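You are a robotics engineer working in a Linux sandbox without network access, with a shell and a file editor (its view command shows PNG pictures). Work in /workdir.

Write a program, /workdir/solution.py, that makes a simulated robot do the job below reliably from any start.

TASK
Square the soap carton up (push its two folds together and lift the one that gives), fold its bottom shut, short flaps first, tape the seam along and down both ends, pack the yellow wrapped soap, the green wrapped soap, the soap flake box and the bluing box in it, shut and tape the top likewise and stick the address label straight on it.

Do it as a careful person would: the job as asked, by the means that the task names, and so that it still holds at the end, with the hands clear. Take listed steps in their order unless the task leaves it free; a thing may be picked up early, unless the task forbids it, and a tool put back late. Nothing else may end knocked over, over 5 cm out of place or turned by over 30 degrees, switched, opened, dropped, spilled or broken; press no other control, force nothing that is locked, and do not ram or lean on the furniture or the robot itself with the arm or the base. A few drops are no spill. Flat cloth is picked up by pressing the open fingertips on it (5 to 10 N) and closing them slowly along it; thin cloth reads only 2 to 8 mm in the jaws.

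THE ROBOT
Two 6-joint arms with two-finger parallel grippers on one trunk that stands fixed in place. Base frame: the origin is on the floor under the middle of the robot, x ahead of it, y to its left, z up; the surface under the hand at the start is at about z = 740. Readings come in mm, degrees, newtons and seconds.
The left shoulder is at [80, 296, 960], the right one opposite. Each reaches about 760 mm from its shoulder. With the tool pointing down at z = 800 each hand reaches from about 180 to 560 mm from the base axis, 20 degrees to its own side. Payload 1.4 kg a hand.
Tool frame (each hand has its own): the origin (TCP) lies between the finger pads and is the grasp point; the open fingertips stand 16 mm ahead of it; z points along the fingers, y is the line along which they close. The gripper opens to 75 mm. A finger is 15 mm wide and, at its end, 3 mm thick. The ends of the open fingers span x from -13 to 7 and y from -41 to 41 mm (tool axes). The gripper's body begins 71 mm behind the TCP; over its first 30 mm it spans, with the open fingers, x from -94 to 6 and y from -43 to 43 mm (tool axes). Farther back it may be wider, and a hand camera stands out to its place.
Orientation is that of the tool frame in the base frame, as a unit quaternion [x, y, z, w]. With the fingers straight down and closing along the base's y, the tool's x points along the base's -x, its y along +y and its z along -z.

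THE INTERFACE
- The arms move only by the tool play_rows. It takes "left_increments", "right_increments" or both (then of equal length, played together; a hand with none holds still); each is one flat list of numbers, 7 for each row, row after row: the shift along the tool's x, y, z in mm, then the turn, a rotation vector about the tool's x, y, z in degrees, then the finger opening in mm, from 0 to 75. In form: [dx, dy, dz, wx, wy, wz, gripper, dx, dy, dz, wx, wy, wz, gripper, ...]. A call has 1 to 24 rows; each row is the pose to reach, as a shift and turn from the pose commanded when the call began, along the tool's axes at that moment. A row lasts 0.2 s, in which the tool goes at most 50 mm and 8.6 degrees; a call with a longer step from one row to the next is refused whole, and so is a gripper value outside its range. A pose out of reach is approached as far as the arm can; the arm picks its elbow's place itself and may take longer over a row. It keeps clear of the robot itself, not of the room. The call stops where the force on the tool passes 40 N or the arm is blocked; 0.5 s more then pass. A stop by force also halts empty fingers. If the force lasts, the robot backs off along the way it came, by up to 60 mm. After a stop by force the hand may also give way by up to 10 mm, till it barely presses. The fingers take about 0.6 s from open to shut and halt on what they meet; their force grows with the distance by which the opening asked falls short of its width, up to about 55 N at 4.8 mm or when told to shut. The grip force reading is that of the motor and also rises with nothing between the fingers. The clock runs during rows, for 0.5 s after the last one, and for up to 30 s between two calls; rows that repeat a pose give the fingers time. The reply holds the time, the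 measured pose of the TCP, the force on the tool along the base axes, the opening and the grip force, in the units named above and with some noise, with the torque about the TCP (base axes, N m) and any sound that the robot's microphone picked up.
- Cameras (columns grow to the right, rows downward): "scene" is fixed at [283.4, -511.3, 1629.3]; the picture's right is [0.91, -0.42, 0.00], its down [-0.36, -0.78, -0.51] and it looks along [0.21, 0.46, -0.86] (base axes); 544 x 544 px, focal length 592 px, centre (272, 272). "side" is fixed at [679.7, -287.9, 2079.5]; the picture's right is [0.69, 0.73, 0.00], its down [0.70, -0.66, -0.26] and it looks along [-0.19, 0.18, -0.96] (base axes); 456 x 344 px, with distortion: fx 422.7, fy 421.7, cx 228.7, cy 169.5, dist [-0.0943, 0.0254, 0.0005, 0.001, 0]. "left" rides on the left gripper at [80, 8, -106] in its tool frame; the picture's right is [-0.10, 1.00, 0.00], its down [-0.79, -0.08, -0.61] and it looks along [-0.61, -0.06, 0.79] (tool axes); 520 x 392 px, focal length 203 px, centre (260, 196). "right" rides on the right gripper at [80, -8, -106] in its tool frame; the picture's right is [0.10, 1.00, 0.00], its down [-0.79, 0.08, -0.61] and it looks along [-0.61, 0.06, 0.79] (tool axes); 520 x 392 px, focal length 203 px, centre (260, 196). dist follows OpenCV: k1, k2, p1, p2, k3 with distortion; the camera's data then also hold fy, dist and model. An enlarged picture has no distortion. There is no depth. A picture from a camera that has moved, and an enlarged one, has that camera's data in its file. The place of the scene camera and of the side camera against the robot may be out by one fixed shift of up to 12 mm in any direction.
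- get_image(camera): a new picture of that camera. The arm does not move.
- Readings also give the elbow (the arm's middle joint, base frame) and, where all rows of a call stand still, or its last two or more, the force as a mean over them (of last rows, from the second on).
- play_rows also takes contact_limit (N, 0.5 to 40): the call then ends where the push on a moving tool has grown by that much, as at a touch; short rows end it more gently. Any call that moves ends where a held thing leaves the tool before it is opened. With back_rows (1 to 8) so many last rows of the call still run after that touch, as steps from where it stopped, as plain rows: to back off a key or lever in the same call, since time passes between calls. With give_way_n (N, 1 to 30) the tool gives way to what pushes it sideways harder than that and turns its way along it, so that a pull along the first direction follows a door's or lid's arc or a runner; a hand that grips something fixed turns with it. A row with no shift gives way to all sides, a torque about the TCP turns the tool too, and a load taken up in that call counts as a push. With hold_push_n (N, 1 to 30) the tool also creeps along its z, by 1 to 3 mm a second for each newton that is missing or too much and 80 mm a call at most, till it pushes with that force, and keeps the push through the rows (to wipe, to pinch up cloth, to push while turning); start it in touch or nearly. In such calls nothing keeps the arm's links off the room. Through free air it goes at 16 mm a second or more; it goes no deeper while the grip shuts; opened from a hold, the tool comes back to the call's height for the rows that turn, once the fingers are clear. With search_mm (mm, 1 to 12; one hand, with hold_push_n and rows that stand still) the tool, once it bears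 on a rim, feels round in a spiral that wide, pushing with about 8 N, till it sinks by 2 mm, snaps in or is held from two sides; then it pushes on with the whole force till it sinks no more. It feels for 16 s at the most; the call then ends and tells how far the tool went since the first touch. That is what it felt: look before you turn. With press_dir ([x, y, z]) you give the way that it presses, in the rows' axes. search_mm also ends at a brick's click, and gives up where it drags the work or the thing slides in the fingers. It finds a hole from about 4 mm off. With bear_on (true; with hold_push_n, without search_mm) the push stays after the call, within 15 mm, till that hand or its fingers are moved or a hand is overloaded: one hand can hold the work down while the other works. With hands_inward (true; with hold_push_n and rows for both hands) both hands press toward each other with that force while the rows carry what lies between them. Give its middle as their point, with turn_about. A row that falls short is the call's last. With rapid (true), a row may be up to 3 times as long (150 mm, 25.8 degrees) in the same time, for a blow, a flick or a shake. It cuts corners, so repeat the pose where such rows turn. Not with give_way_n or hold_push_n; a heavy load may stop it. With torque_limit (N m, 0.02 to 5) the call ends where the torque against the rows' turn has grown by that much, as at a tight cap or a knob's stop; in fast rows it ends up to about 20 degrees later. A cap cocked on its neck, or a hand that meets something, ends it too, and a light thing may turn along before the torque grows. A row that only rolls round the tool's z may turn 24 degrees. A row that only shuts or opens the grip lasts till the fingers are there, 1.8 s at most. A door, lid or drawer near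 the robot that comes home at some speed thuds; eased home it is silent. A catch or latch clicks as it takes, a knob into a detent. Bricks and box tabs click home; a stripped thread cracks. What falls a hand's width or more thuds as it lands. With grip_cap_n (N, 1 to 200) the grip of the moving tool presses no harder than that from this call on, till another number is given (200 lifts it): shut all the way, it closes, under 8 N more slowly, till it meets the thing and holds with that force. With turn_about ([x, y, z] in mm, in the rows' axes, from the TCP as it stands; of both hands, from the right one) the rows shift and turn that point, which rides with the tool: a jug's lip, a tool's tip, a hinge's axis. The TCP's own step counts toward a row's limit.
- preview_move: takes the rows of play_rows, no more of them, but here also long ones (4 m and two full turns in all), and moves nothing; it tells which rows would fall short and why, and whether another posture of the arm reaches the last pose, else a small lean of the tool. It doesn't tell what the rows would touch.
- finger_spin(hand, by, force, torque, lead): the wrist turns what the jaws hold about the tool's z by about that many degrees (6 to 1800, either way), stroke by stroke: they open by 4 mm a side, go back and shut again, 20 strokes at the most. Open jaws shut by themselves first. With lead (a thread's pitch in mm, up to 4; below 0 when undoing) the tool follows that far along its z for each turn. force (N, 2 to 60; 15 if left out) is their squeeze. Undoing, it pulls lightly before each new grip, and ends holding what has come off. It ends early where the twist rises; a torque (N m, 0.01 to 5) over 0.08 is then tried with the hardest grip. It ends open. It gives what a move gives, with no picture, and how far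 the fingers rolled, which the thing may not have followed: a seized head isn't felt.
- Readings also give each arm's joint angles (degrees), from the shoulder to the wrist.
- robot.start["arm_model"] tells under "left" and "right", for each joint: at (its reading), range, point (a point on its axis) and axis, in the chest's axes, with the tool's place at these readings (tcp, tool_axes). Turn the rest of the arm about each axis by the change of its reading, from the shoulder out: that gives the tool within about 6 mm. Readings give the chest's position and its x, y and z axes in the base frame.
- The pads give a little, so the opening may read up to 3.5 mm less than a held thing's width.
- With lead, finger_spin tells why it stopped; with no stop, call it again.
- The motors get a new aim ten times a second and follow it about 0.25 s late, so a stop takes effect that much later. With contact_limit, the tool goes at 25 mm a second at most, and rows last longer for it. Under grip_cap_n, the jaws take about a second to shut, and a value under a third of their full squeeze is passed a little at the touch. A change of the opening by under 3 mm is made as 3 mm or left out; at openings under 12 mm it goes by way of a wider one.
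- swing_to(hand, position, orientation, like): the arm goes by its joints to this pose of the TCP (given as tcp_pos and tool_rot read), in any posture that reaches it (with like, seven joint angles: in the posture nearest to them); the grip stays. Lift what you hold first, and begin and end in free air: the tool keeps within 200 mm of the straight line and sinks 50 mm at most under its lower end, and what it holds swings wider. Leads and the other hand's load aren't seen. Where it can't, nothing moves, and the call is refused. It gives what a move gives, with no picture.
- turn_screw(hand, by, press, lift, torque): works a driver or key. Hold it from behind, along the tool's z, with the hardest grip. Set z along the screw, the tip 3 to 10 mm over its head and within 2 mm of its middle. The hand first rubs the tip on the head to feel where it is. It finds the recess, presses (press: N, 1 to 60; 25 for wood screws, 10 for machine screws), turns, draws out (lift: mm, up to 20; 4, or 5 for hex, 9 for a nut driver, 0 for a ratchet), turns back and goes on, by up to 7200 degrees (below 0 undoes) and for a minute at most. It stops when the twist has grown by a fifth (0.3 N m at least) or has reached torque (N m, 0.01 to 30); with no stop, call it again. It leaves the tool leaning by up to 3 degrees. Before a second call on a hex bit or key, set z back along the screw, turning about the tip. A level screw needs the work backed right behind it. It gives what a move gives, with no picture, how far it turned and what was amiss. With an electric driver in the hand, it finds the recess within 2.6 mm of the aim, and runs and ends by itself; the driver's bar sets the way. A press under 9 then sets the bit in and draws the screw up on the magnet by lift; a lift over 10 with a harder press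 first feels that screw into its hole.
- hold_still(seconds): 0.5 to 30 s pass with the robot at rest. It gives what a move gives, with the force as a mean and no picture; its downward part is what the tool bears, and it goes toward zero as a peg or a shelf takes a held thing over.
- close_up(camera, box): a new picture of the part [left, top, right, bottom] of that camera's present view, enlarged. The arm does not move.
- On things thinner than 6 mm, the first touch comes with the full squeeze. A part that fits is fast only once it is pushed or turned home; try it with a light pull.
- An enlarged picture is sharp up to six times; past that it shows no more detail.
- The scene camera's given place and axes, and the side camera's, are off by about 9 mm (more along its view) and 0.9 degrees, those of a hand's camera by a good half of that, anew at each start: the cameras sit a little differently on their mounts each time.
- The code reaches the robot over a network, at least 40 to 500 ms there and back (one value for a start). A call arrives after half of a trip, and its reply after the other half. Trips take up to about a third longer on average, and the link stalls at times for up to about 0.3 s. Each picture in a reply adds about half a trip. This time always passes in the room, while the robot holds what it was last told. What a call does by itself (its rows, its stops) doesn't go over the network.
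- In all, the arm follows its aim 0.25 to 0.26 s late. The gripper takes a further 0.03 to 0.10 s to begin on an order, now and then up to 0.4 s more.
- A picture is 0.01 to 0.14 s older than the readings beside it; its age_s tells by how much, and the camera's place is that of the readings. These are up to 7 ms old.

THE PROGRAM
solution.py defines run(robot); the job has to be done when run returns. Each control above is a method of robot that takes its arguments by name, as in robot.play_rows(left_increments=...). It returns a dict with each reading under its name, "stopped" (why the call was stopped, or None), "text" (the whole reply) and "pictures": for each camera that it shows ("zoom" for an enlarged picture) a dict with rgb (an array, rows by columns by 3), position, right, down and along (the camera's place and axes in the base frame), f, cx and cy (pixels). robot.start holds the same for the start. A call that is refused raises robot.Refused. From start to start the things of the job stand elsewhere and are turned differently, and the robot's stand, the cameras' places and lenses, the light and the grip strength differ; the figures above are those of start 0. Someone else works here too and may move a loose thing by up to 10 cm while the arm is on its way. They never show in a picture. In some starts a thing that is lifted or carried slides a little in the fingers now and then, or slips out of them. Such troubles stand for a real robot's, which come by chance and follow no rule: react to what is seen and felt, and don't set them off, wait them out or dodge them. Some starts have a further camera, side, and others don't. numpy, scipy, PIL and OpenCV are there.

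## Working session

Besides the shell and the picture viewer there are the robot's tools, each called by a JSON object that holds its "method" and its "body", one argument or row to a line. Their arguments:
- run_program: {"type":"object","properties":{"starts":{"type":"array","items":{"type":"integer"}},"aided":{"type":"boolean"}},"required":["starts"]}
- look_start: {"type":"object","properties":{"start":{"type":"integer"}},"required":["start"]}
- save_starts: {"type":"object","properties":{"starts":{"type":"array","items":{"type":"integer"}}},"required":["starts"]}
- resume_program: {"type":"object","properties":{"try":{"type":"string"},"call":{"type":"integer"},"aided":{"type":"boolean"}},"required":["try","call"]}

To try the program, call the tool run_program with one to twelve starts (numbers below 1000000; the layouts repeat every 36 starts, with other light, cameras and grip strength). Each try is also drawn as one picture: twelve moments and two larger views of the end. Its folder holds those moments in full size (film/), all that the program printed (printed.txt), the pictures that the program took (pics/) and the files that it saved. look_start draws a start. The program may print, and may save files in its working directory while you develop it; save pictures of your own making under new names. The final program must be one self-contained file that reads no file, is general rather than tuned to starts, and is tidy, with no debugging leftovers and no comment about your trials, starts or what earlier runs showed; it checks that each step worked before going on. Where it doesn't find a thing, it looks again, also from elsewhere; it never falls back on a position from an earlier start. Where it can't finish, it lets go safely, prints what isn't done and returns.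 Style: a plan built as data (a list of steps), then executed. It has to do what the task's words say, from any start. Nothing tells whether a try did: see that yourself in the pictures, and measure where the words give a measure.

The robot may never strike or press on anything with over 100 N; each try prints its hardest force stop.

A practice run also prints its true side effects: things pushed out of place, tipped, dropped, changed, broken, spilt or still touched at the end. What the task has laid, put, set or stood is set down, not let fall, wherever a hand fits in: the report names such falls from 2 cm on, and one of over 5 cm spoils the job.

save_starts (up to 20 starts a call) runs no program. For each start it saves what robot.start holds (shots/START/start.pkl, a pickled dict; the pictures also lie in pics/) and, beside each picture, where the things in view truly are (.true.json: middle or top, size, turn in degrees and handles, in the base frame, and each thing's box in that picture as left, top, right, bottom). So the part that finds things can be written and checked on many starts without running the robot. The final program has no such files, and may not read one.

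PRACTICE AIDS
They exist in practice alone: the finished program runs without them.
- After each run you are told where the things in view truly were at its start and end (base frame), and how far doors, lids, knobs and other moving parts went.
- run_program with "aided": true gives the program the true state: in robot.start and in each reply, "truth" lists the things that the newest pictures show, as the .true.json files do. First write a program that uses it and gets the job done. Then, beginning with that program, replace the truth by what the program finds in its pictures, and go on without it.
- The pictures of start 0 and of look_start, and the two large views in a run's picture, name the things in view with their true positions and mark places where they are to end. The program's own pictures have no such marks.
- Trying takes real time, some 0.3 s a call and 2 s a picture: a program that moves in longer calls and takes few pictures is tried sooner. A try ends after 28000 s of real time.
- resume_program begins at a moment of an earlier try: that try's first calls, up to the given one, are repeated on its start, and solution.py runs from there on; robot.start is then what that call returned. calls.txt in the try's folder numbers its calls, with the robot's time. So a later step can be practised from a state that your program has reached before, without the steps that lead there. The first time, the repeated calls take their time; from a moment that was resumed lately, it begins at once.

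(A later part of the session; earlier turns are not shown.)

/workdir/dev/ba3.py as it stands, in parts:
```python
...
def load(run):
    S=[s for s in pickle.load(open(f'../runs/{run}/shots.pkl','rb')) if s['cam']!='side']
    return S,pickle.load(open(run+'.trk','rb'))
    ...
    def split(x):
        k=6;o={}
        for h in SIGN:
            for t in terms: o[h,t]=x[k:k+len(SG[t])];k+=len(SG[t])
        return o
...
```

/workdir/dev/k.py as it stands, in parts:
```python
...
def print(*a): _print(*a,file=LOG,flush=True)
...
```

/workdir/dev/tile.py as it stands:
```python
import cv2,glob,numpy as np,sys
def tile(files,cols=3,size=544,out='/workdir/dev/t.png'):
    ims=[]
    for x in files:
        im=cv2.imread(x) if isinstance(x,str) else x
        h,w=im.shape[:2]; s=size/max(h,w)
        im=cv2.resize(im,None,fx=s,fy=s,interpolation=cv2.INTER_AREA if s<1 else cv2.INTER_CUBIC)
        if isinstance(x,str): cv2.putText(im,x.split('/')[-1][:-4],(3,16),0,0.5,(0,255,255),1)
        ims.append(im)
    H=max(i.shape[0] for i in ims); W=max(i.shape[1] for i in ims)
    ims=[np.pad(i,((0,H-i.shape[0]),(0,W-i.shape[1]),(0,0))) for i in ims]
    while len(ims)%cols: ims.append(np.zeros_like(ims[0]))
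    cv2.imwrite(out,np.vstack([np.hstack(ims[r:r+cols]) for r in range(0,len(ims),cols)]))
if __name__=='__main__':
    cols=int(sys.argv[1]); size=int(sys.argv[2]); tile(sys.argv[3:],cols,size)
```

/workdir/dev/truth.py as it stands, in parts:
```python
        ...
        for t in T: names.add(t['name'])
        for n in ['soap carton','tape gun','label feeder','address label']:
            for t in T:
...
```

View /workdir/dev/t.png

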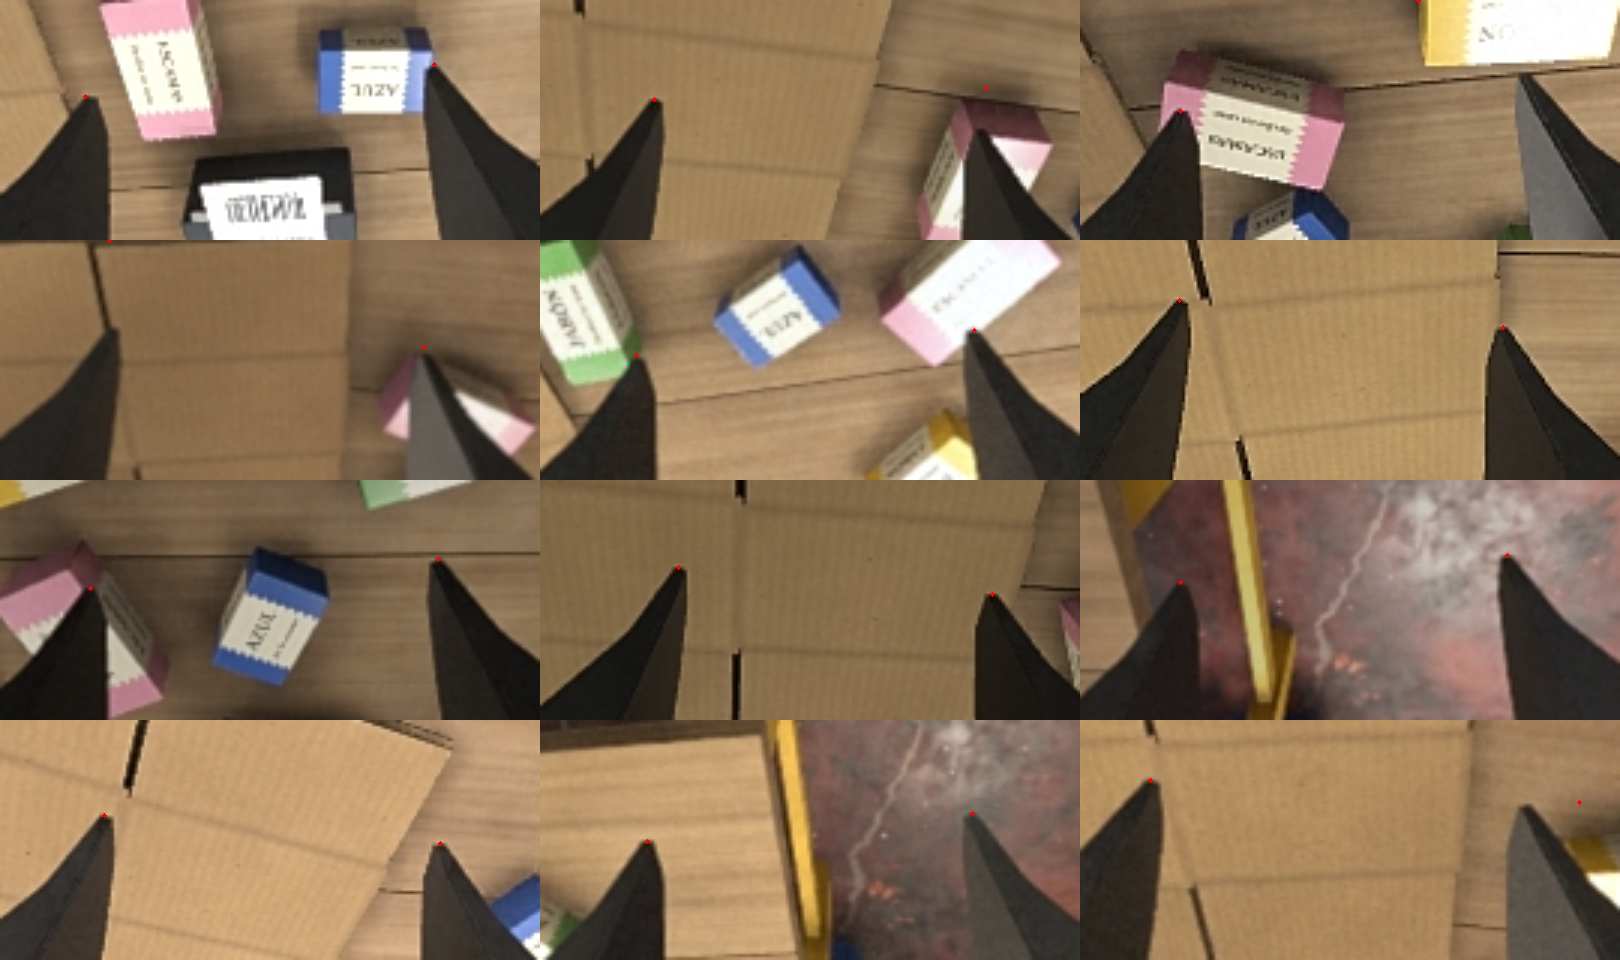

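```bash
cd /workdir; mkdir -p src; cat > src/a_base.py <<'E'
import cv2
import numpy as np
from scipy.optimize import least_squares
from scipy.spatial.transform import Rotation

HANDS = ("left", "right")
TABLE = 740.0


# ---------------------------------------------------------------- geometry

def vec(*values):
    return np.array(values, float)


def unit(v):
    return np.asarray(v, float) / np.linalg.norm(v)


def turn(rotvec):
    """Rotation matrix (or matrices) of a rotation vector in degrees."""
    return Rotation.from_rotvec(np.radians(rotvec)).as_matrix()


def turn_of(matrix):
    return np.degrees(Rotation.from_matrix(matrix).as_rotvec())


def cos(angle):
    return np.cos(np.radians(angle))


def sin(angle):
    return np.sin(np.radians(angle))


def rx(a):
    return np.array([[1, 0, 0], [0, cos(a), -sin(a)], [0, sin(a), cos(a)]])


def ry(a):
    return np.array([[cos(a), 0, sin(a)], [0, 1, 0], [-sin(a), 0, cos(a)]])


def rz(a):
    return np.array([[cos(a), -sin(a), 0], [sin(a), cos(a), 0], [0, 0, 1]])


def heading(v):
    return float(np.degrees(np.arctan2(v[1], v[0])))


def wrap(angle, period=360.0):
    return (angle + period / 2) % period - period / 2


def tool_axes(z, x):
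    """Tool frame with the fingers along z and its x as near to x as can be."""
    z = unit(z)
    x = unit(np.asarray(x, float) - z * np.dot(z, x))
    return np.column_stack([x, np.cross(z, x), z])


DOWN = ry(180)
UP = vec(0, 0, 1)


class Pose:
    """A place p and axes R; pose @ pose chains, pose(points) maps points."""

    def __init__(self, p=(0, 0, 0), R=np.eye(3)):
        self.p, self.R = np.array(p, float), np.array(R, float)

    def __matmul__(self, other):
        return Pose(self(other.p), self.R @ other.R)

    def __call__(self, points):
        return np.asarray(points, float) @ self.R.T + self.p

    def inv(self):
        return Pose(-self.R.T @ self.p, self.R.T)

    def shifted(self, shift):
        return Pose(self.p + shift, self.R)

    def towards(self, other, share):
        twist = turn_of(self.R.T @ other.R)
        return Pose(self.p + share * (other.p - self.p), self.R @ turn(share * twist))

    def gap(self, other):
        return np.linalg.norm(other.p - self.p), np.linalg.norm(turn_of(self.R.T @ other.R))


# ---------------------------------------------------------------- the arms

SIDE = {"left": -1, "right": 1}
JOINT_RANGE = np.array([[-148, 173], [-88, 118], [2, 175], [-88, 88], [2, 178], [-118, 118.0]])
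UPPER_ARM, FOREARM, WRIST = vec(0, 0, 264), vec(-60, 0, 245), vec(0, 0, 73.9)
WRIST_TO_TCP = vec(44, 0, 166.4)


def arm_base(hand):
    return vec(60, -300 * SIDE[hand], 960)


def arm_frames(hand, q):
    """Frames of upper arm, forearm, wrist link and tool for six joint angles."""
    s = SIDE[hand]
    upper = Pose(arm_base(hand), rz(s * q[0])) @ Pose((20, 0, 0), ry(q[1]))
    fore = upper @ Pose(UPPER_ARM, ry(q[2]))
    wrist = fore @ Pose(FOREARM, ry(q[3]))
    tool = wrist @ Pose(WRIST, rx(s * (q[4] - 90)) @ rz(s * q[5])) @ Pose(WRIST_TO_TCP)
    return upper, fore, wrist, tool


def forward(hand, q):
    return arm_frames(hand, q)[-1]


def inverse(hand, pose):
    """Joint angles for a tool pose; too far away, the elbow angle comes out too small."""
    s = SIDE[hand]
    centre = pose(-WRIST_TO_TCP) - arm_base(hand)
    yaw = heading(centre)
    local = rz(-yaw) @ pose.R
    lean = np.degrees(np.arcsin(np.clip(-local[1, 2], -1, 1)))
    pitch = wrap(heading(local[[2, 0], 2]) - 135) + 135
    roll = heading(((ry(pitch) @ rx(lean)).T @ local)[:, 0])
    out = np.hypot(centre[0], centre[1]) - 20 - WRIST[2] * sin(pitch)
    up = centre[2] - WRIST[2] * cos(pitch)
    a, b = UPPER_ARM[2], np.linalg.norm(FOREARM)
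    bend_cos = (out ** 2 + up ** 2 - a * a - b * b) / (2 * a * b)
    bend = np.degrees(np.arccos(np.clip(bend_cos, -1, 1)))
    shoulder = heading((up, out)) - heading((a + b * cos(bend), b * sin(bend)))
    elbow = bend + heading((FOREARM[2], -FOREARM[0])) - 100 * max(0.0, bend_cos - 1)
    return vec(s * yaw, shoulder, elbow, pitch - shoulder - elbow, 90 + s * lean, s * roll)


def sag(q):
    """How far the joints give under the arm's own weight, beyond their readings."""
    pitch = q[1] + q[2] + q[3]
    hang = 0.9 * sin(pitch) * cos(q[4] - 90) + 0.5 * sin(pitch) - 0.22 * cos(pitch)
    lean = 0.5 * cos(pitch) * -sin(q[4] - 90)
    fore = 3.2 * sin(q[1] + q[2] - 14) + hang
    upper = 8.0 * sin(q[1]) + fore
    return vec(0, 0.04 * upper, 0.04 * fore, 0.45 * hang + 0.14 * np.tanh(hang / 0.05),
               0.45 * lean + 0.14 * np.tanh(lean / 0.05), 0)
E
cat > src/c_calib.py <<'E'

# ---------------------------------------------------------------- pictures

class View:
    """A picture with the pose of its camera (axes: right, down, along)."""

    def __init__(self, picture, camera, pose=None):
        self.rgb, self.camera = picture["rgb"], camera
        self.f, self.centre = picture["f"], vec(picture["cx"], picture["cy"])
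        axes = np.column_stack([picture[k] for k in ("right", "down", "along")])
        self.told = Pose(picture["position"], Rotation.from_matrix(axes).as_matrix())
        self.pose = pose or self.told
        self.free = np.ones(self.rgb.shape[:2], np.uint8)

    def project(self, points):
        """Array indices (column, row) of points; those behind the camera land far outside."""
        local = (np.asarray(points, float) - self.pose.p) @ self.pose.R
        depth = local[..., 2:]
        pixels = self.centre - 0.5 + self.f * local[..., :2] / np.maximum(depth, 5)
        return np.where(depth > 5, pixels, -1e4)

    def rays(self, pixels):
        flat = (np.asarray(pixels, float) + 0.5 - self.centre) / self.f
        return np.concatenate([flat, np.ones_like(flat[..., :1])], -1) @ self.pose.R.T

    def on_level(self, pixels, z):
        rays = self.rays(pixels)
        return self.pose.p + rays * (z - self.pose.p[2]) / np.minimum(rays[..., 2:], -1e-3)

    def sample(self, image, points, smooth=cv2.INTER_LINEAR):
        """Values of an image of this view at a two-dimensional array of points."""
        pixels = np.clip(self.project(points), -1e4, 1e4).astype(np.float32)
        return cv2.remap(image, pixels[..., 0], pixels[..., 1], smooth)

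    def sees(self, points):
        return self.sample(self.free, points, cv2.INTER_NEAREST) > 0


def level_grid(xs, ys, z):
    x, y = np.meshgrid(xs, ys, indexing="ij")
    return np.stack([x, y, np.full_like(x, z)], -1)


# ---------------------------------------------------------------- self-calibration

FINGERTIPS = np.array([[7, -40, 15.7], [7, 40, 15.7]])
GRIPPER_OUTLINE = ([[85, 290], [120, 225], [192, 155], [224, 160], [224, 290]],
                   [[296, 290], [296, 160], [328, 155], [400, 225], [445, 290]],
                   [[85, 258], [445, 258], [440, 340], [410, 392], [110, 392], [85, 340]])


def find_fingertips(views):
    """Pixels of both open fingertips: they are the part that is colourless in every view."""
    colour = np.percentile([v.rgb[140:230].astype(np.float32) @ vec(1.5, 0, -1) for v in views], 70, axis=0)
    colour = cv2.resize(colour.astype(np.float32), None, fx=4, fy=4, interpolation=cv2.INTER_CUBIC)
    tips = []
    for first, last in ((170, 245), (275, 350)):
        part = colour[:, 4 * first:4 * last]
        dark = part < (np.percentile(part[-80:], 15) + np.median(part[:80])) / 2
        labels = cv2.connectedComponents(dark.astype(np.uint8))[1]
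        rows, columns = np.nonzero(labels == np.bincount(labels[-1][labels[-1] > 0]).argmax())
        top = rows.min()
        tips.append([first + (columns[rows < top + 10].mean() + 0.5) / 4, 140 + top / 4])
    return np.array(tips) - 0.5


def table_features(view, step=1.5):
    """SIFT features of the view as seen from straight above: pixels, places, descriptors."""
    xs, ys = np.arange(140, 860, step), np.arange(-660, 480, step)
    grid = level_grid(xs, ys, TABLE + 18)
    grey = view.sample(cv2.cvtColor(view.rgb, cv2.COLOR_RGB2GRAY), grid, cv2.INTER_CUBIC)
    sharp = (grid - view.pose.p) @ view.pose.R[:, 2] < 2.8 * view.f
    usable = cv2.erode((view.sees(grid) & sharp).astype(np.uint8), np.ones((11, 11)))
    sift = cv2.SIFT_create(contrastThreshold=0.008, edgeThreshold=12)
    keys = {k.pt: k for k in sift.detect(grey, usable)}.values()
    keys = sorted(keys, key=lambda k: -k.response)[:1100]
    for key in keys:
        key.angle = 0
    keys, looks = sift.compute(grey, keys)
    if len(keys) < 20:
        return None
    cells = np.array([k.pt for k in keys]) - 0.25
    places = grid[0, 0] + step * np.column_stack([cells[:, 1], cells[:, 0], 0 * cells[:, 0]])
    return view.project(places), places, np.sqrt(looks / (looks.sum(1, keepdims=True) + 1e-6))


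def match_features(view_a, a, view_b, b):
    """Index pairs of features that look alike, lie near each other and fit one camera motion."""
    distance = 2 - 2 * a[2] @ b[2].T
    rows = np.arange(len(distance))
    best = distance.argmin(1)
    first, mutual = distance[rows, best], distance.argmin(0)[best] == rows
    distance[rows, best] = 9
    near = np.linalg.norm(a[1] - b[1][best], axis=1) < 140
    rows = rows[mutual & near & (first < 0.7 * distance.min(1)) & (first < 0.28)]
    if len(rows) < 10:
        return []
    flat_a = (a[0][rows] - view_a.centre) / view_a.f
    flat_b = (b[0][best[rows]] - view_b.centre) / view_b.f
    fits = cv2.findEssentialMat(flat_a, flat_b, np.eye(3), cv2.RANSAC, 0.99, 0.006, 200)[1]
    if fits is None or fits.sum() < 10:
        return []
    return [(i, best[i]) for i in rows[fits[:, 0] > 0]]


def feature_tracks(views):
    """Points seen in several views: for each sighting its view, point and pixel; first guesses."""
    found = [table_features(view) for view in views]
    parent = {}

    def root(key):
        while parent.setdefault(key, key) != key:
            key = parent[key]
        return key

    for i, a in enumerate(found):
        for j, b in enumerate(found[:i]):
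            if a and b:
                for m, n in match_features(views[i], a, views[j], b):
                    parent[root((i, m))] = root((j, n))
    groups = {}
    for key in list(parent):
        groups.setdefault(root(key), []).append(key)
    groups = [g for g in groups.values() if len({i for i, _ in g}) == len(g)]
    sightings = [(i, n, *found[i][0][m]) for n, g in enumerate(groups) for i, m in g]
    points = np.array([np.mean([found[i][1][m] for i, m in g], 0) for g in groups])
    table = np.array(sightings)
    return table[:, 0].astype(int), table[:, 1].astype(int), table[:, 2:], points


def bundle_adjust(views, tracks, pose_of, prior, count):
    """Fits parameters and points to the sightings. pose_of(i) gives the indices of the
    parameters of view i and its pose as a function of them; prior(x) gives further residuals."""
    seen_in, seen, pixels, points = tracks
    x, points = np.zeros(count), points.copy()
    focal = np.array([v.f for v in views])[seen_in, None]
    centre = np.array([v.centre - 0.5 for v in views])[seen_in]
    for scale in (20, 20, 8, 8, 4, 2, 2, 1, 1, 0.7, 0.7, 0.7, 0.7):
        poses, slopes = [], np.zeros((len(views), 6, count))
        for i in range(len(views)):
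            indices, pose_at = pose_of(i)
            poses.append(pose_at(x[indices]))
            for k, nudge in zip(indices, 0.01 * np.eye(len(indices))):
                moved = pose_at(x[indices] + nudge)
                spin = moved.R @ poses[i].R.T
                slopes[i, :, k] = 100 * np.r_[moved.p - poses[i].p, spin[2, 1], spin[0, 2], spin[1, 0]]
        axes = np.array([p.R for p in poses])[seen_in]
        offset = points[seen] - np.array([p.p for p in poses])[seen_in]
        local = np.einsum("nji,nj->ni", axes, offset)
        depth = np.maximum(local[:, 2:], 20)
        miss = centre + focal * local[:, :2] / depth - pixels
        weight = 1 / (1 + (miss ** 2).sum(1, keepdims=True) / scale ** 2) ** 0.75 / max(0.6, scale / 2)
        lens = np.concatenate([np.tile(np.eye(2), (len(miss), 1, 1)), -(local[:, :2] / depth)[..., None]], 2)
        by_point = (weight * focal / depth)[..., None] * lens @ axes.transpose(0, 2, 1)
        by_x = np.concatenate([-by_point, np.cross(by_point, offset[:, None])], 2) @ slopes[seen_in]
        both = np.concatenate([by_point, by_x, (weight * miss)[..., None]], 2)
        sums = np.zeros((len(points), 3, 4 + count))
        np.add.at(sums, seen, by_point.transpose(0, 2, 1) @ both)
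        hold = 1 / (30.0 if scale > 3 else 200.0) ** 2
        sums[:, :, :3] += np.diag([1e-6, 1e-6, hold])
        sums[:, 2, -1] += hold * (points[:, 2] - TABLE - 18)
        solved = np.linalg.solve(sums[:, :, :3], sums[:, :, 3:])
        rows = both[:, :, 3:].reshape(-1, count + 1)
        normal = rows.T @ rows - sums[:, :, 3:].reshape(-1, count + 1).T @ solved.reshape(-1, count + 1)
        extra = prior(x)
        extra = np.column_stack([100 * (prior(x + d) - extra) for d in 0.01 * np.eye(count)] + [extra])
        normal += extra.T @ extra
        step = -np.linalg.solve(normal[:count, :count], normal[:count, -1])
        x += step
        points -= solved[:, :, :-1] @ step + solved[:, :, -1]
    spread = np.sqrt(np.linalg.inv(sums[:, :, :3])[:, 2, 2])
    return x, points, spread, np.linalg.norm(miss, axis=1)


def nudged(pose, change):
    return Pose(pose.p + change[:3], turn(change[3:6]) @ pose.R)


def calibrate(views, mounts):
    """Joint offsets, camera mounts and the scene camera's pose from views of the table.
    Hand views carry their joint readings as .joints; mounts are the cameras' nominal poses."""
    tips = {h: find_fingertips([v for v in views if v.camera == h]) for h in HANDS}
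    lens = {v.camera: v for v in views}
    first = {"left": 0, "right": 12, "scene": 24}
    count = 30 + 6 * len(views)
    spread = np.r_[[1, 1, 1, 3, 3, 3, 3.5, 3.5, 3.5, 0.35, 0.35, 0.35] * 2, [9] * 3, [0.7] * 3,
                   [0.1, 0.04, 0.04, 0.08, 0.15, 0.15] * len(views)]

    def pose_of(i):
        view = views[i]
        start = first[view.camera]
        if view.camera == "scene":
            return np.arange(start, start + 6), lambda x: nudged(view.told, x)
        joints = view.joints + sag(view.joints)
        return (np.r_[start:start + 12, 30 + 6 * i:36 + 6 * i],
                lambda x: forward(view.camera, joints + x[:6] + x[12:]) @ nudged(mounts[view.camera], x[6:12]))

    def tip_misses(hand, x):
        local = nudged(mounts[hand], x[first[hand] + 6:first[hand] + 12]).inv()(FINGERTIPS)
        return (lens[hand].centre - 0.5 + lens[hand].f * local[:, :2] / local[:, 2:] - tips[hand]).ravel()

    def prior(x):
        return np.concatenate([x / spread] + [tip_misses(h, x) / 0.5 for h in HANDS])

    tracks = feature_tracks(views)
    x, points, depth_spread, miss = bundle_adjust(views, tracks, pose_of, prior, count)
    for i, view in enumerate(views):
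        indices, pose_at = pose_of(i)
        view.pose = pose_at(x[indices])
    good = {c: sum(int(np.sum((tracks[0] == i) & (miss < 1))) for i, v in enumerate(views) if v.camera == c)
            for c in first}
    return dict(offsets={h: x[first[h]:first[h] + 6] for h in HANDS},
                mounts={h: nudged(mounts[h], x[first[h] + 6:first[h] + 12]) for h in HANDS},
                scene=x[24:30], good=good, points=points[depth_spread < 3], x=x,
                tips=[tip_misses(h, x) for h in HANDS], miss=np.median(miss))
E
cd dev; cat > c1.py <<'E'
import sys,pickle,time
exec(open('../src/a_base.py').read()+open('../src/c_calib.py').read())
np.set_printoptions(linewidth=200,suppress=True,precision=2)
S=[s for s in pickle.load(open(f'../runs/{sys.argv[1]}/shots.pkl','rb')) if s['cam']!='side']
rng=np.random.default_rng(0)
for k in range(4):
    sel=[0]+list(range(1+k,45,4))
    V=[];M={}
    for i in sel:
        s=S[i];v=View(s['pic'],s['cam']);h=s['cam']
        if h in HANDS:
            T=Pose(s['read'][h+'_tcp_pos'],Rotation.from_quat(s['read'][h+'_tool_rot']).as_matrix())
            M[h]=Pose([80,8*-SIDE[h],-106],tool_axes([-.6097,.0597*SIDE[h],.7902],[.0974*SIDE[h],.9953,0]))
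            v.joints=inverse(h,v.told@M[h].inv())
            for o in GRIPPER_OUTLINE: cv2.fillPoly(v.free,[np.array(o)],0)
        V.append(v)
    t=time.time();c=calibrate(V,M)
    print(round(time.time()-t),c['x'][:12],c['x'][12:24],c['scene'],c['good'],c['tips'],c['miss'])
    print(np.histogram(c['points'][:,2],np.arange(728,762,2))[0])
E
python3 c1.py 007_start0;python3 c1.py 007_start21
```

```text
9 [-1.68 -0.2  -0.5  -2.13 -2.74 -2.94 -3.73  1.48 -1.89 -0.06  0.19  0.15] [ 0.76 -0.26 -0.68 -3.74  0.47 -4.26  6.82 -1.53 -3.13  0.44 -0.12 -0.  ] [ -5.81 -10.61  17.56   0.32  -0.36   0.65] {'left': 1095, 'right': 974, 'scene': 173} [array([-0.15, -0.18,  0.32, -0.16]), array([-0.01, -0.15,  0.58, -0.64])] 0.16725812808728485
[ 1  2  2  6 11 29 53 43 39 20 23 17 41 49  6  3]
8 [-1.57  0.45 -0.58 -2.1  -2.96 -2.67 -3.4   1.45 -1.4  -0.05 -0.1   0.38] [ 0.62 -0.18 -0.34 -3.59  0.41 -4.04  6.07 -1.67 -2.9   0.4   0.09 -0.1 ] [-2.89 -9.91 15.01  0.25  0.17  0.43] {'left': 1013, 'right': 1113, 'scene': 146} [array([ 0.1 , -0.01,  0.94, -0.66]), array([-0.26,  0.07,  0.72, -0.51])] 0.17881251512884172
[ 3  4 10 26 71 46 19 18 22 16 29 93 18  1  2  2]
9 [-1.73  0.37 -0.36 -2.18 -3.18 -2.94 -3.69  1.44 -0.89  0.01 -0.01  0.19] [ 0.61  0.24 -0.67 -3.65  0.4  -4.08  6.47 -1.65 -2.93  0.39 -0.01 -0.12] [ 2.74 -9.16 16.66  0.18  0.44  0.57] {'left': 850, 'right': 1474, 'scene': 169} [array([-0.26,  0.12,  0.85, -0.41]), array([-0.31, -0.13,  0.54, -0.46])] 0.18003742915839685
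[ 6 28 57 66 60 25 20 15 18 39 54 44  5  3  1  1]
8 [-1.48  0.45  0.34 -2.71 -3.12 -3.06 -3.84  1.35 -2.02 -0.05  0.3  -0.11] [ 0.59  0.18  0.18 -4.1   0.24 -4.15  6.32 -1.83 -2.96  0.31 -0.04 -0.08] [  1.36 -10.02  13.77   0.19   0.57   0.49] {'left': 956, 'right': 1209, 'scene': 196} [array([-0.42, -0.28, -0.06, -0.03]), array([-0.26, -0.11,  0.7 , -0.58])] 0.17399705900475623
[53 78 59 30 12 12 10 24 43 13  3  2  2  2  1  1]
9 [ 0.25 -0.89  0.26  2.39  0.73 -2.71  2.54 -7.56  7.01 -0.05 -0.23  0.12] [-0.49 -0.55  0.19  3.83 -0.32 -1.69  0.89 -2.54  8.6  -0.24 -0.03 -0.06] [-12.8   -6.05   5.26  -0.64   0.89   0.34] {'left': 1016, 'right': 508, 'scene': 90} [array([-0.3 , -0.26, -0.06, -0.03]), array([-0.  , -0.2 , -0.05, -0.29])] 0.1645142855924859
[ 0  1  2  2  4  7 34 52 48 29  8  7 19 42 54 43]
9 [ 0.52 -0.04 -0.45  2.89  0.67 -2.35  3.15 -7.32  7.52 -0.06 -0.57  0.5 ] [-0.9  -0.57  0.75  3.85 -0.63 -1.55  2.02 -2.97  8.43 -0.35 -0.33 -0.22] [-13.28 -13.34   0.97  -0.54   1.1   -0.06] {'left': 1161, 'right': 705, 'scene': 89} [array([ 0.17, -0.22,  0.46, -0.43]), array([ 0.15,  0.2 , -0.54, -0.05])] 0.16645936657594326
[ 1  0  2  4  2 12 56 50 30  9 12 41 42 54 46  5]
9 [ 0.5   0.58 -0.51  3.16  0.4  -2.77  2.7  -7.12  7.73  0.09 -0.45  0.2 ] [-0.9   0.15  0.3   4.28 -0.6  -1.44  0.55 -2.82  8.18 -0.33  0.22 -0.11] [ -6.19 -12.88  -7.6   -0.56   1.7   -0.06] {'left': 675, 'right': 950, 'scene': 95} [array([-0.58, -0.49,  0.12, -0.02]), array([ 0.19, -0.09, -0.19, -0.46])] 0.2024011872207126
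[ 1  6 26 55 49 54 36 39 21 15 16 14  9  2  4  0]
9 [ 0.28  0.04  0.52  2.54  0.18 -2.87  3.24 -7.22  7.01  0.03 -0.39  0.08] [-0.73  0.31  0.2   4.36 -0.73 -1.65  0.69 -2.87  8.99 -0.33 -0.02 -0.18] [ -5.18 -13.29  -7.15  -0.33   1.75   0.14] {'left': 761, 'right': 682, 'scene': 96} [array([-0.39, -0.51, -0.52,  0.42]), array([-0.14, -0.15, -0.04, -0.37])] 0.17916595697510462
[ 5 10 33 80 51 20 13  9 14  9 19  7  0  0  2  1]
```

```bash
cd /workdir; python3 - <<'E'
s=open('src/c_calib.py').read()
s=s.replace('''def bundle_adjust(''','''def table_points(points, spread):
    """Which of the well-measured points lie in the lowest plane that holds many of them."""
    sure = (spread < 4) & (np.abs(points[:, 2] - TABLE) < 30)
    x, y, z = (points - vec(420, -100, TABLE)).T
    best, most = sure & False, 0
    for slope_x in np.arange(-0.03, 0.031, 0.005):
        for slope_y in np.arange(-0.02, 0.021, 0.004):
            height = z - slope_x * x - slope_y * y
            above = height[sure] - np.arange(-16, 16)[:, None]
            score = np.exp(-(above / 2) ** 2).sum(1) - ((above < -4) & (above > -16)).sum(1)
            if score.max() > most:
                best, most = sure & (np.abs(height - score.argmax() + 16) < 3), score.max()
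    return best


def bundle_adjust(''')
s=s.replace('''    for scale in (20, 20, 8, 8, 4, 2, 2, 1, 1, 0.7, 0.7, 0.7, 0.7):
''','''    on_table = np.zeros(len(points), bool)
    for scale in (20, 20, 8, 8, 4, 2, 2, 1, 1, 0.8, 0.8, 0.7, 0.7, 0.7):
''')
s=s.replace('''        hold = 1 / (30.0 if scale > 3 else 200.0) ** 2
        sums[:, :, :3] += np.diag([1e-6, 1e-6, hold])
        sums[:, 2, -1] += hold * (points[:, 2] - TABLE - 18)
''','''        hold = 1 / np.where(on_table, 3.0, 30.0 if scale > 3 else 200.0) ** 2
        sums[:, :, :3] += 1e-6 * np.eye(3)
        sums[:, 2, 2] += hold
        sums[:, 2, -1] += hold * (points[:, 2] - TABLE - 18 * ~on_table)
''')
s=s.replace('''    spread = np.sqrt(np.linalg.inv(sums[:, :, :3])[:, 2, 2])
''','''        spread = np.sqrt(np.linalg.inv(sums[:, :, :3])[:, 2, 2])
        if scale == 0.8:
            on_table = table_points(points, spread)
''')
s=s.replace("[[7, -40, 15.7], [7, 40, 15.7]]","[[7, -39.8, 15.7], [7, 39.8, 15.7]]")
open('src/c_calib.py','w').write(s)
E
cat > src/d_rig.py <<'E'

# ---------------------------------------------------------------- moving

class Trouble(Exception):
    """A step did not work out."""


class Rig:
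    """The robot in true coordinates: corrects readings and commands by the calibration."""

    def __init__(self, robot):
        self.robot, self.reply = robot, robot.start
        self.offsets = {h: np.zeros(6) for h in HANDS}
        self.scene_shift = np.zeros(6)
        self.told = {h: self.read(h) for h in HANDS}
        self.aim = {h: self.pose(h) for h in HANDS}
        self.grip = {h: float(np.clip(round(self.opening(h)), 0, 75)) for h in HANDS}
        self.nominal_mounts = {h: Pose((80, -8 * SIDE[h], -106), tool_axes(
            (-0.6097, 0.0597 * SIDE[h], 0.7902), (0.0974 * SIDE[h], 0.9953, 0))) for h in HANDS}
        self.mounts = dict(self.nominal_mounts)

    def read(self, hand):
        return Pose(self.reply[hand + "_tcp_pos"], Rotation.from_quat(self.reply[hand + "_tool_rot"]).as_matrix())

    def opening(self, hand):
        return self.reply[hand + "_opening"]

    def force(self, hand):
        return np.array(self.reply.get(hand + "_mean force", self.reply[hand + "_ft_force"]), float)

    def to_true(self, hand, pose):
        q = inverse(hand, pose)
        return forward(hand, q + sag(q) + self.offsets[hand])

    def to_read(self, hand, pose):
        q = inverse(hand, pose) - self.offsets[hand]
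        return forward(hand, q - sag(q))

    def pose(self, hand):
        return self.to_true(hand, self.read(hand))

    def room(self, hand, pose):
        """Degrees that the joints have left to their ends at this pose."""
        q = inverse(hand, pose) - self.offsets[hand]
        return min((q - JOINT_RANGE[:, 0]).min(), (JOINT_RANGE[:, 1] - q).min(), q[2] - 22)

    def adopt(self, calibration):
        self.offsets, self.mounts = calibration["offsets"], calibration["mounts"]
        self.scene_shift = calibration["scene"]
        self.aim = {h: self.to_true(h, self.told[h]) for h in HANDS}

    def look(self, camera, box=None):
        if box is None:
            picture = self.robot.get_image(camera=camera)["pictures"][camera]
        else:
            picture = self.robot.close_up(camera=camera, box=[int(v) for v in box])["pictures"]["zoom"]
        view = View(picture, camera)
        if camera == "scene":
            view.pose = nudged(view.told, self.scene_shift)
            return view
        tool = view.told @ self.nominal_mounts[camera].inv()
        view.joints = inverse(camera, tool)
        view.tool = self.to_true(camera, tool)
        view.pose = view.tool @ self.mounts[camera]
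        if box is None:
            for outline in GRIPPER_OUTLINE:
                cv2.fillPoly(view.free, [np.array(outline)], 0)
        return view

    def follow(self, paths, grips=None, step=35.0, spin=7.0, rest=0, **options):
        """Leads one or both hands through lists of poses in step; returns why it stopped, or None."""
        grips = {h: float((grips or {}).get(h, self.grip[h])) for h in paths}
        last = {h: self.aim[h] for h in paths}
        rows = []
        for k in range(max(len(path) for path in paths.values())):
            goal = {h: path[min(k, len(path) - 1)] for h, path in paths.items()}
            gaps = np.array([last[h].gap(goal[h]) for h in paths]).max(0)
            count = max(1, int(np.ceil(max(gaps[0] / step, gaps[1] / spin) - 1e-6)))
            rows += [{h: last[h].towards(goal[h], (i + 1) / count) for h in paths} for i in range(count)]
            last = goal
        rows += [rows[-1]] * rest
        self.grip.update(grips)
        for first in range(0, len(rows), 24):
            chunk, increments = rows[first:first + 24], {}
            for h in paths:
                shifts = [self.told[h].inv() @ self.to_read(h, row[h]) for row in chunk]
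                increments[h + "_increments"] = [float(v) for s in shifts for v in (*s.p, *turn_of(s.R), grips[h])]
            self.reply = self.robot.play_rows(**increments, **options)
            stopped = self.reply["stopped"]
            for h in paths:
                self.told[h] = self.read(h) if stopped else self.to_read(h, chunk[-1][h])
                self.aim[h] = self.pose(h) if stopped else chunk[-1][h]
            if stopped:
                return stopped
        return None

    def go(self, hand, *poses, grip=None, **options):
        return self.follow({hand: poses}, None if grip is None else {hand: grip}, **options)

    def joint_path(self, hand, goal, start=None):
        """Poses on the way to a goal along a straight line in joint space."""
        a, b = inverse(hand, start or self.aim[hand]), inverse(hand, goal)
        count = int(np.abs(b - a).max() / 3) + 1
        fine = [forward(hand, a + (b - a) * i / count) for i in range(count + 1)]
        path = [fine[0]]
        for pose, after in zip(fine[1:], fine[2:]):
            far, turned = path[-1].gap(after)
            if far > 44 or turned > 7.8:
                path.append(pose)
        return path[1:] + [goal]

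    def set_grip(self, hand, grip, rest=3, **options):
        return self.go(hand, self.aim[hand], grip=grip, rest=rest, **options)

    def settle(self, hand, goal, within=1.5, tries=3):
        """Moves the command on until the hand itself stands at the goal."""
        for _ in range(tries):
            at = self.pose(hand)
            far, turned = at.gap(goal)
            if far < within and turned < within:
                break
            aim = self.aim[hand]
            self.go(hand, Pose(aim.p + 0.9 * (goal.p - at.p), turn(0.9 * turn_of(goal.R @ at.R.T)) @ aim.R), rest=1)


SURVEY = [(6, 5, 104, 66, 90, 5), (-12, 8, 100, 62, 112, -62), (14, -2, 108, 62, 118, -100),
          (20, 22, 80, 48, 80, -75), (8, 8, 116, 42, 56, 40), (20, 18, 86, 76, 72, 85)]


def survey(rig):
    """Both hands look at the table from several postures; calibrates from these views."""
    views = []
    for joints in SURVEY:
        rig.follow({h: rig.joint_path(h, forward(h, joints)) for h in HANDS}, {h: 75 for h in HANDS},
                   step=45, spin=8, rest=2)
        views += [rig.look(h) for h in HANDS]
        if joints is SURVEY[1]:
            views.append(rig.look("scene"))
    calibration = calibrate(views, rig.nominal_mounts)
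    rig.adopt(calibration)
    return views, calibration
E
cat > dev/dbg.py <<'E'

# ---- dev helpers
import pickle, time
np.set_printoptions(linewidth=200, suppress=True, precision=1)
LOG = open('log.txt', 'w')
def log(*a): print(*a, file=LOG, flush=True)
def st(rig, tag=''):
    for h in HANDS:
        P = rig.pose(h); Aim = rig.aim[h]
        log(' ', tag, h[0], 't=%.0f' % rig.reply['time_s'], 'p', P.p, 'err', P.p - Aim.p, turn_of(P.R @ Aim.R.T), 'F', rig.force(h), 'op', rig.opening(h), 'room %.0f' % rig.room(h, Aim), rig.reply['stopped'] or '')
def truth(rig, cam='scene', tag='', quiet=False):
    r = rig.robot.get_image(camera=cam); T = r.get('truth') or []
    if isinstance(T, dict): T = T.get('things', T)
    D = {}
    for t in T: D.setdefault(t['name'].replace('soap carton ', ''), t)
    if not quiet:
        c = D.get('soap carton', {})
        log('TRUTH', tag, c.get('centre'), c.get('yaw'), c.get('tilt'), {''.join(w[0] for w in k.split()) if 'flap' in k else k: t['now'] for k, t in sorted(D.items()) if 'now' in t})
    return D
def zoom(rig, X, size, cam='scene'):
    v = View(rig.robot.start['pictures'][cam], cam) if cam in rig.robot.start.get('pictures', {}) else rig.look(cam)
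    u = v.project(X); r = size / 2 * v.f / np.linalg.norm(np.array(X) - v.pose.p); h, w = v.rgb.shape[:2]
    r = min(r, min(h, w) / 2); u = np.clip(u, r, [w - r, h - r])
    return rig.robot.close_up(camera=cam, box=[int(x) for x in (u[0] - r, u[1] - r, u[0] + r, u[1] + r)])
def dump(name, x): pickle.dump(x, open(name, 'wb'))
def plain(v): return dict(rgb=v.rgb, camera=v.camera, f=v.f, centre=v.centre, told=(v.told.p, v.told.R), pose=(v.pose.p, v.pose.R), free=v.free, joints=getattr(v, 'joints', None))
def unplain(d):
    v = View.__new__(View); v.__dict__.update(d); v.told = Pose(*d['told']); v.pose = Pose(*d['pose']); return v
def cal_from(x, rig):
    x = np.array(x)
    return dict(offsets={'left': x[:6], 'right': x[12:18]}, mounts={'left': nudged(rig.nominal_mounts['left'], x[6:12]), 'right': nudged(rig.nominal_mounts['right'], x[18:24])}, scene=x[24:30])
E
cat > dev/e4.py <<'E'
def run(robot):
    rig=Rig(robot); t=time.time()
    views,c=survey(rig)
    dump('survey.pkl',([plain(v) for v in views],c['x'],c['points']))
    log(time.time()-t,np.round(c['x'][:30],2).tolist(),c['good'],c['tips'],c['miss'])
    log(np.histogram(c['points'][:,2],np.arange(728,762,2))[0])
    r=robot.get_image(camera='scene'); log(type(r.get('truth')), str(r.get('truth'))[:300])
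E
cat > mk <<'E'
#!/bin/sh
cd /workdir; cat src/[a-y]_*.py dev/dbg.py "$@" > solution.py; python3 -m py_compile solution.py; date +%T
E
chmod +x mk; ./mk dev/e4.py; cd dev; python3 c1.py 007_start0 | cut -c1-170
```

```text
13:35:20
7 [-1.59  0.1  -0.62 -1.9  -2.74 -2.94 -3.91  1.43 -1.31 -0.05  0.13  0.1 ] [ 0.78  0.03 -0.74 -3.56  0.31 -4.15  6.54 -1.52 -2.7   0.43 -0.12  0.  ] [-2.   -9.94 15.07  
[ 2  1  6  8 13 95 84 10 17 24 13 30 64  5  6  2]
7 [-1.64  0.08 -0.54 -1.97 -2.93 -2.73 -3.63  1.43 -1.26 -0.04 -0.07  0.34] [ 0.66 -0.39 -0.49 -3.45  0.45 -4.14  6.03 -1.63 -2.62  0.4   0.06 -0.06] [-4.28 -9.84 16.23  
[  1   3   3   6   9 105  98  12  16  24  14  28 103  12   3   1]
7 [-1.64  0.1  -0.75 -1.79 -3.06 -2.84 -3.95  1.37 -0.97 -0.02  0.1   0.24] [ 0.53 -0.1  -0.76 -3.52  0.33 -4.15  6.23 -1.78 -2.62  0.32 -0.02 -0.13] [ -0.7  -10.17  16.8
[  0   3   5   7  10 142 136  13  12  20  31  42  60  14   5   2]
6 [-1.18 -0.14 -0.52 -1.8  -2.83 -2.96 -4.01  1.14 -1.75 -0.12  0.28 -0.15] [ 0.51 -0.53 -0.2  -3.62  0.26 -4.13  6.27 -1.81 -2.98  0.32 -0.03 -0.13] [ -5.06 -11.72  16.1
[  2   1   2   8  14 139 135  11  20  10  13  31  39   5   6   4]
```

{"method": "run_program", "body": {
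  "starts": [0,9],
  "aided": true
}}

```text
start 0: the program ran to its end; ended at 40 s after 20 calls; force stops 0; side effects: none; picture: runs/008_start0/film.png
truly, at the start (base frame, mm): soap carton middle [400.0, -65.0, 742.0], turned -90.0 degrees; wrapped soap middle [345.0, 318.0, 759.0], turned -5.0 degrees; soap carton inside top [355.0, -65.0, 828.0], turned -90.0 degrees; wrapped soap middle [252.0, 228.0, 759.0], turned -19.0 degrees; soap flake box middle [425.0, 140.0, 759.0], turned 0.0 degrees; bluing box middle [449.0, 272.0, 756.0], turned -96.0 degrees; address label middle [545.0, 195.0, 815.0], turned -90.0 degrees; soap carton left bottom flap middle [310.0, -30.0, 749.0], turned to 0.0 degrees (shut 90.0, open 0.0); soap carton front bottom flap middle [306.0, -65.0, 742.0], turned to 0.0 degrees (shut 90.0, open 0.0); soap carton left wall middle [400.0, -30.0, 749.0], turned to 2.0 degrees (shut 90.0, open 0.0); soap carton left top flap middle [490.0, -30.0, 749.0], turned to 0.0 degrees (shut 90.0, open 0.0); soap carton back bottom flap middle [306.0, -235.0, 752.0], turned to 0.0 degrees (shut 90.0, open 0.0); soap carton front top flap middle [494.0, -65.0, 742.0], turned to 0.0 degrees (shut 90.0, open 0.0); soap carton back wall middle [400.0, -235.0, 752.0], turned to 178.0 degrees (shut 90.0, open 0.0); soap carton right bottom flap middle [310.0, -270.0, 745.0], turned to -0.0 degrees (shut 90.0, open 0.0); label feeder middle [571.0, 195.0, 777.0], turned -90.0 degrees
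truly, at the end (base frame, mm): wrapped soap middle [345.0, 318.0, 759.0], turned -5.0 degrees; soap carton inside top [355.0, -65.0, 828.0], turned -90.0 degrees; wrapped soap middle [252.0, 228.0, 759.0], turned -19.0 degrees; soap flake box middle [425.0, 140.0, 759.0], turned 0.0 degrees; bluing box middle [449.0, 272.0, 756.0], turned -96.0 degrees; address label middle [545.0, 195.0, 815.0], turned -90.0 degrees; soap carton left bottom flap middle [310.0, -30.0, 749.0], turned to 0.0 degrees (shut 90.0, open 0.0); soap carton left wall middle [400.0, -30.0, 749.0], turned to 2.0 degrees (shut 90.0, open 0.0); soap carton front bottom flap middle [306.0, -65.0, 742.0], turned to 0.0 degrees (shut 90.0, open 0.0); soap carton back bottom flap middle [306.0, -235.0, 752.0], turned to 0.0 degrees (shut 90.0, open 0.0); soap carton back wall middle [400.0, -235.0, 752.0], turned to 178.0 degrees (shut 90.0, open 0.0); soap carton left top flap middle [490.0, -30.0, 749.0], turned to 0.0 degrees (shut 90.0, open 0.0); soap carton front top flap middle [494.0, -65.0, 742.0], turned to 0.0 degrees (shut 90.0, open 0.0); soap carton right bottom flap middle [310.0, -270.0, 745.0], turned to -0.0 degrees (shut 90.0, open 0.0); soap carton right wall middle [400.0, -270.0, 745.0], turned to 2.0 degrees (shut 90.0, open 0.0); soap carton back top flap middle [494.0, -235.0, 752.0], turned to 0.0 degrees (shut 90.0, open 0.0)
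truly, parts that move: soap carton left bottom flap turns from 90 (shut) to 0 (open) degrees: 0 at the start, 0 to 0 on the way, 0 at the end; soap carton front bottom flap turns from 90 (shut) to 0 (open) degrees: 0 at the start, 0 to 0 on the way, 0 at the end; soap carton left wall turns from 90 (shut) to 0 (open) degrees: 2 at the start, 2 to 2 on the way, 2 at the end; soap carton left top flap turns from 90 (shut) to 0 (open) degrees: 0 at the start, 0 to 0 on the way, 0 at the end; soap carton back bottom flap turns from 90 (shut) to 0 (open) degrees: 0 at the start, 0 to 0 on the way, 0 at the end; soap carton front top flap turns from 90 (shut) to 0 (open) degrees: 0 at the start, 0 to 0 on the way, 0 at the end; soap carton back wall turns from 90 (shut) to 0 (open) degrees: 178 at the start, 178 to 178 on the way, 178 at the end; soap carton right bottom flap turns from 90 (shut) to 0 (open) degrees: -0 at the start, -0 to -0 on the way, -0 at the end

start 9: the program ran to its end; ended at 35 s after 20 calls; force stops 0; side effects: none; picture: runs/008_start9/film.png
truly, at the start (base frame, mm): soap carton middle [456.0, -147.0, 742.0], turned -94.0 degrees; wrapped soap middle [289.0, 44.0, 759.0], turned 93.0 degrees; soap carton inside top [411.0, -144.0, 828.0], turned -94.0 degrees; wrapped soap middle [386.0, 210.0, 759.0], turned -83.0 degrees; soap flake box middle [418.0, 79.0, 759.0], turned -52.0 degrees; bluing box middle [492.0, 260.0, 756.0], turned -152.0 degrees; address label middle [605.0, 70.0, 815.0], turned -85.0 degrees; soap carton front bottom flap middle [362.0, -141.0, 742.0], turned to 0.0 degrees (shut 90.0, open 0.0); soap carton left bottom flap middle [368.0, -106.0, 749.0], turned to 0.0 degrees (shut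 90.0, open 0.0); soap carton left wall middle [458.0, -112.0, 749.0], turned to 2.0 degrees (shut 90.0, open 0.0); soap carton back bottom flap middle [351.0, -310.0, 752.0], turned to 0.0 degrees (shut 90.0, open 0.0); soap carton back wall middle [445.0, -316.0, 752.0], turned to 178.0 degrees (shut 90.0, open 0.0); soap carton left top flap middle [548.0, -117.0, 749.0], turned to 0.0 degrees (shut 90.0, open 0.0); soap carton front top flap middle [549.0, -153.0, 742.0], turned to 0.0 degrees (shut 90.0, open 0.0); soap carton back top flap middle [539.0, -322.0, 752.0], turned to 0.0 degrees (shut 90.0, open 0.0); soap carton right top flap middle [532.0, -357.0, 745.0], turned to -0.0 degrees (shut 90.0, open 0.0)
truly, at the end (base frame, mm): soap carton middle [456.0, -147.0, 742.0], turned -94.0 degrees; wrapped soap middle [289.0, 44.0, 759.0], turned 93.0 degrees; soap carton inside top [411.0, -144.0, 828.0], turned -94.0 degrees; wrapped soap middle [386.0, 210.0, 759.0], turned -83.0 degrees; soap flake box middle [418.0, 79.0, 759.0], turned -52.0 degrees; bluing box middle [492.0, 260.0, 756.0], turned -152.0 degrees; address label middle [605.0, 70.0, 815.0], turned -85.0 degrees; soap carton left bottom flap middle [368.0, -106.0, 749.0], turned to 0.0 degrees (shut 90.0, open 0.0); soap carton front bottom flap middle [362.0, -141.0, 742.0], turned to 0.0 degrees (shut 90.0, open 0.0); soap carton left wall middle [458.0, -112.0, 749.0], turned to 2.0 degrees (shut 90.0, open 0.0); soap carton left top flap middle [548.0, -117.0, 749.0], turned to 0.0 degrees (shut 90.0, open 0.0); soap carton front top flap middle [549.0, -153.0, 742.0], turned to 0.0 degrees (shut 90.0, open 0.0); soap carton back bottom flap middle [351.0, -310.0, 752.0], turned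 to 0.0 degrees (shut 90.0, open 0.0); soap carton back wall middle [445.0, -316.0, 752.0], turned to 178.0 degrees (shut 90.0, open 0.0); label feeder middle [630.0, 72.0, 777.0], turned -85.0 degrees; soap carton back top flap middle [539.0, -322.0, 752.0], turned to 0.0 degrees (shut 90.0, open 0.0)
truly, parts that move: soap carton front bottom flap turns from 90 (shut) to 0 (open) degrees: 0 at the start, 0 to 0 on the way, 0 at the end; soap carton left bottom flap turns from 90 (shut) to 0 (open) degrees: 0 at the start, 0 to 0 on the way, 0 at the end; soap carton left wall turns from 90 (shut) to 0 (open) degrees: 2 at the start, 2 to 2 on the way, 2 at the end; soap carton back bottom flap turns from 90 (shut) to 0 (open) degrees: 0 at the start, 0 to 0 on the way, 0 at the end; soap carton back wall turns from 90 (shut) to 0 (open) degrees: 178 at the start, 178 to 178 on the way, 178 at the end; soap carton left top flap turns from 90 (shut) to 0 (open) degrees: 0 at the start, 0 to 0 on the way, 0 at the end; soap carton front top flap turns from 90 (shut) to 0 (open) degrees: 0 at the start, 0 to 0 on the way, 0 at the end; soap carton back top flap turns from 90 (shut) to 0 (open) degrees: 0 at the start, 0 to 0 on the way, 0 at the end
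```

```bash
cd /workdir; cat runs/008*/log.txt; python3 dev/tile.py 4 440 $(ls runs/008_start9/pics/*{left,right}.png | sort | tail -12)
```

```text
38.683064460754395 [-1.4, -0.46, -0.05, -1.85, -2.83, -2.9, -3.0, 1.21, -1.38, -0.13, -0.18, -0.0, 0.72, -0.78, -0.12, -3.34, 0.33, -4.19, 6.71, -1.41, -2.65, 0.43, -0.16, 0.05, -1.81, -10.08, 18.84, 0.26, 0.29, 0.59] {'left': 1151, 'right': 1393, 'scene': 211} [array([-0.1, -0.4, -0.1, -0.1]), array([ 0.1, -0. ,  0.4, -0.4])] 0.17140795166659745
[  2   3   1   8   8 128 130  15  17  22  23  41  67  17   5   3]
<class 'list'> [{'name': 'wrapped soap', 'centre': [345.0, 318.0, 759.0], 'size': [95.0, 44.0, 38.0], 'yaw': -5.0, 'tilt': 0, 'foot_top_z': [740.0, 778.0]}, {'name': 'soap carton inside', 'top': [355.0, -65.0, 828.0], 'size': [228.0, 158.0], 'yaw': -90.0}, {'name': 'wrapped soap', 'centre': [252.0, 228.0, 759.0], 
33.78296613693237 [0.38, -0.94, 0.37, -1.96, 1.23, 0.87, 6.01, 0.67, -4.61, -0.06, -0.37, -0.25, 0.19, -0.71, 0.02, -1.29, 1.16, -0.73, -0.11, 5.57, -6.93, 0.11, 0.2, 0.24, 10.43, -8.74, 1.06, -0.35, -0.16, 0.19] {'left': 966, 'right': 1250, 'scene': 98} [array([-0.4, -0.4, -0.5,  0.1]), array([ 0.4, -0.5,  0.4, -0.5])] 0.20752326590788006
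[ 1  3 10  9 11 87 78  9 17 23 20 21 41  7  5  1]
<class 'list'> [{'name': 'soap carton', 'centre': [456.0, -147.0, 742.0], 'size': [240.0, 101.0, 4.0], 'yaw': -94.0, 'tilt': 0, 'foot_top_z': [740.0, 743.0]}, {'name': 'wrapped soap', 'centre': [289.0, 44.0, 759.0], 'size': [95.0, 44.0, 38.0], 'yaw': 93.0, 'tilt': 0, 'foot_top_z': [740.0, 778.0]}, {'name': 'soap c
```

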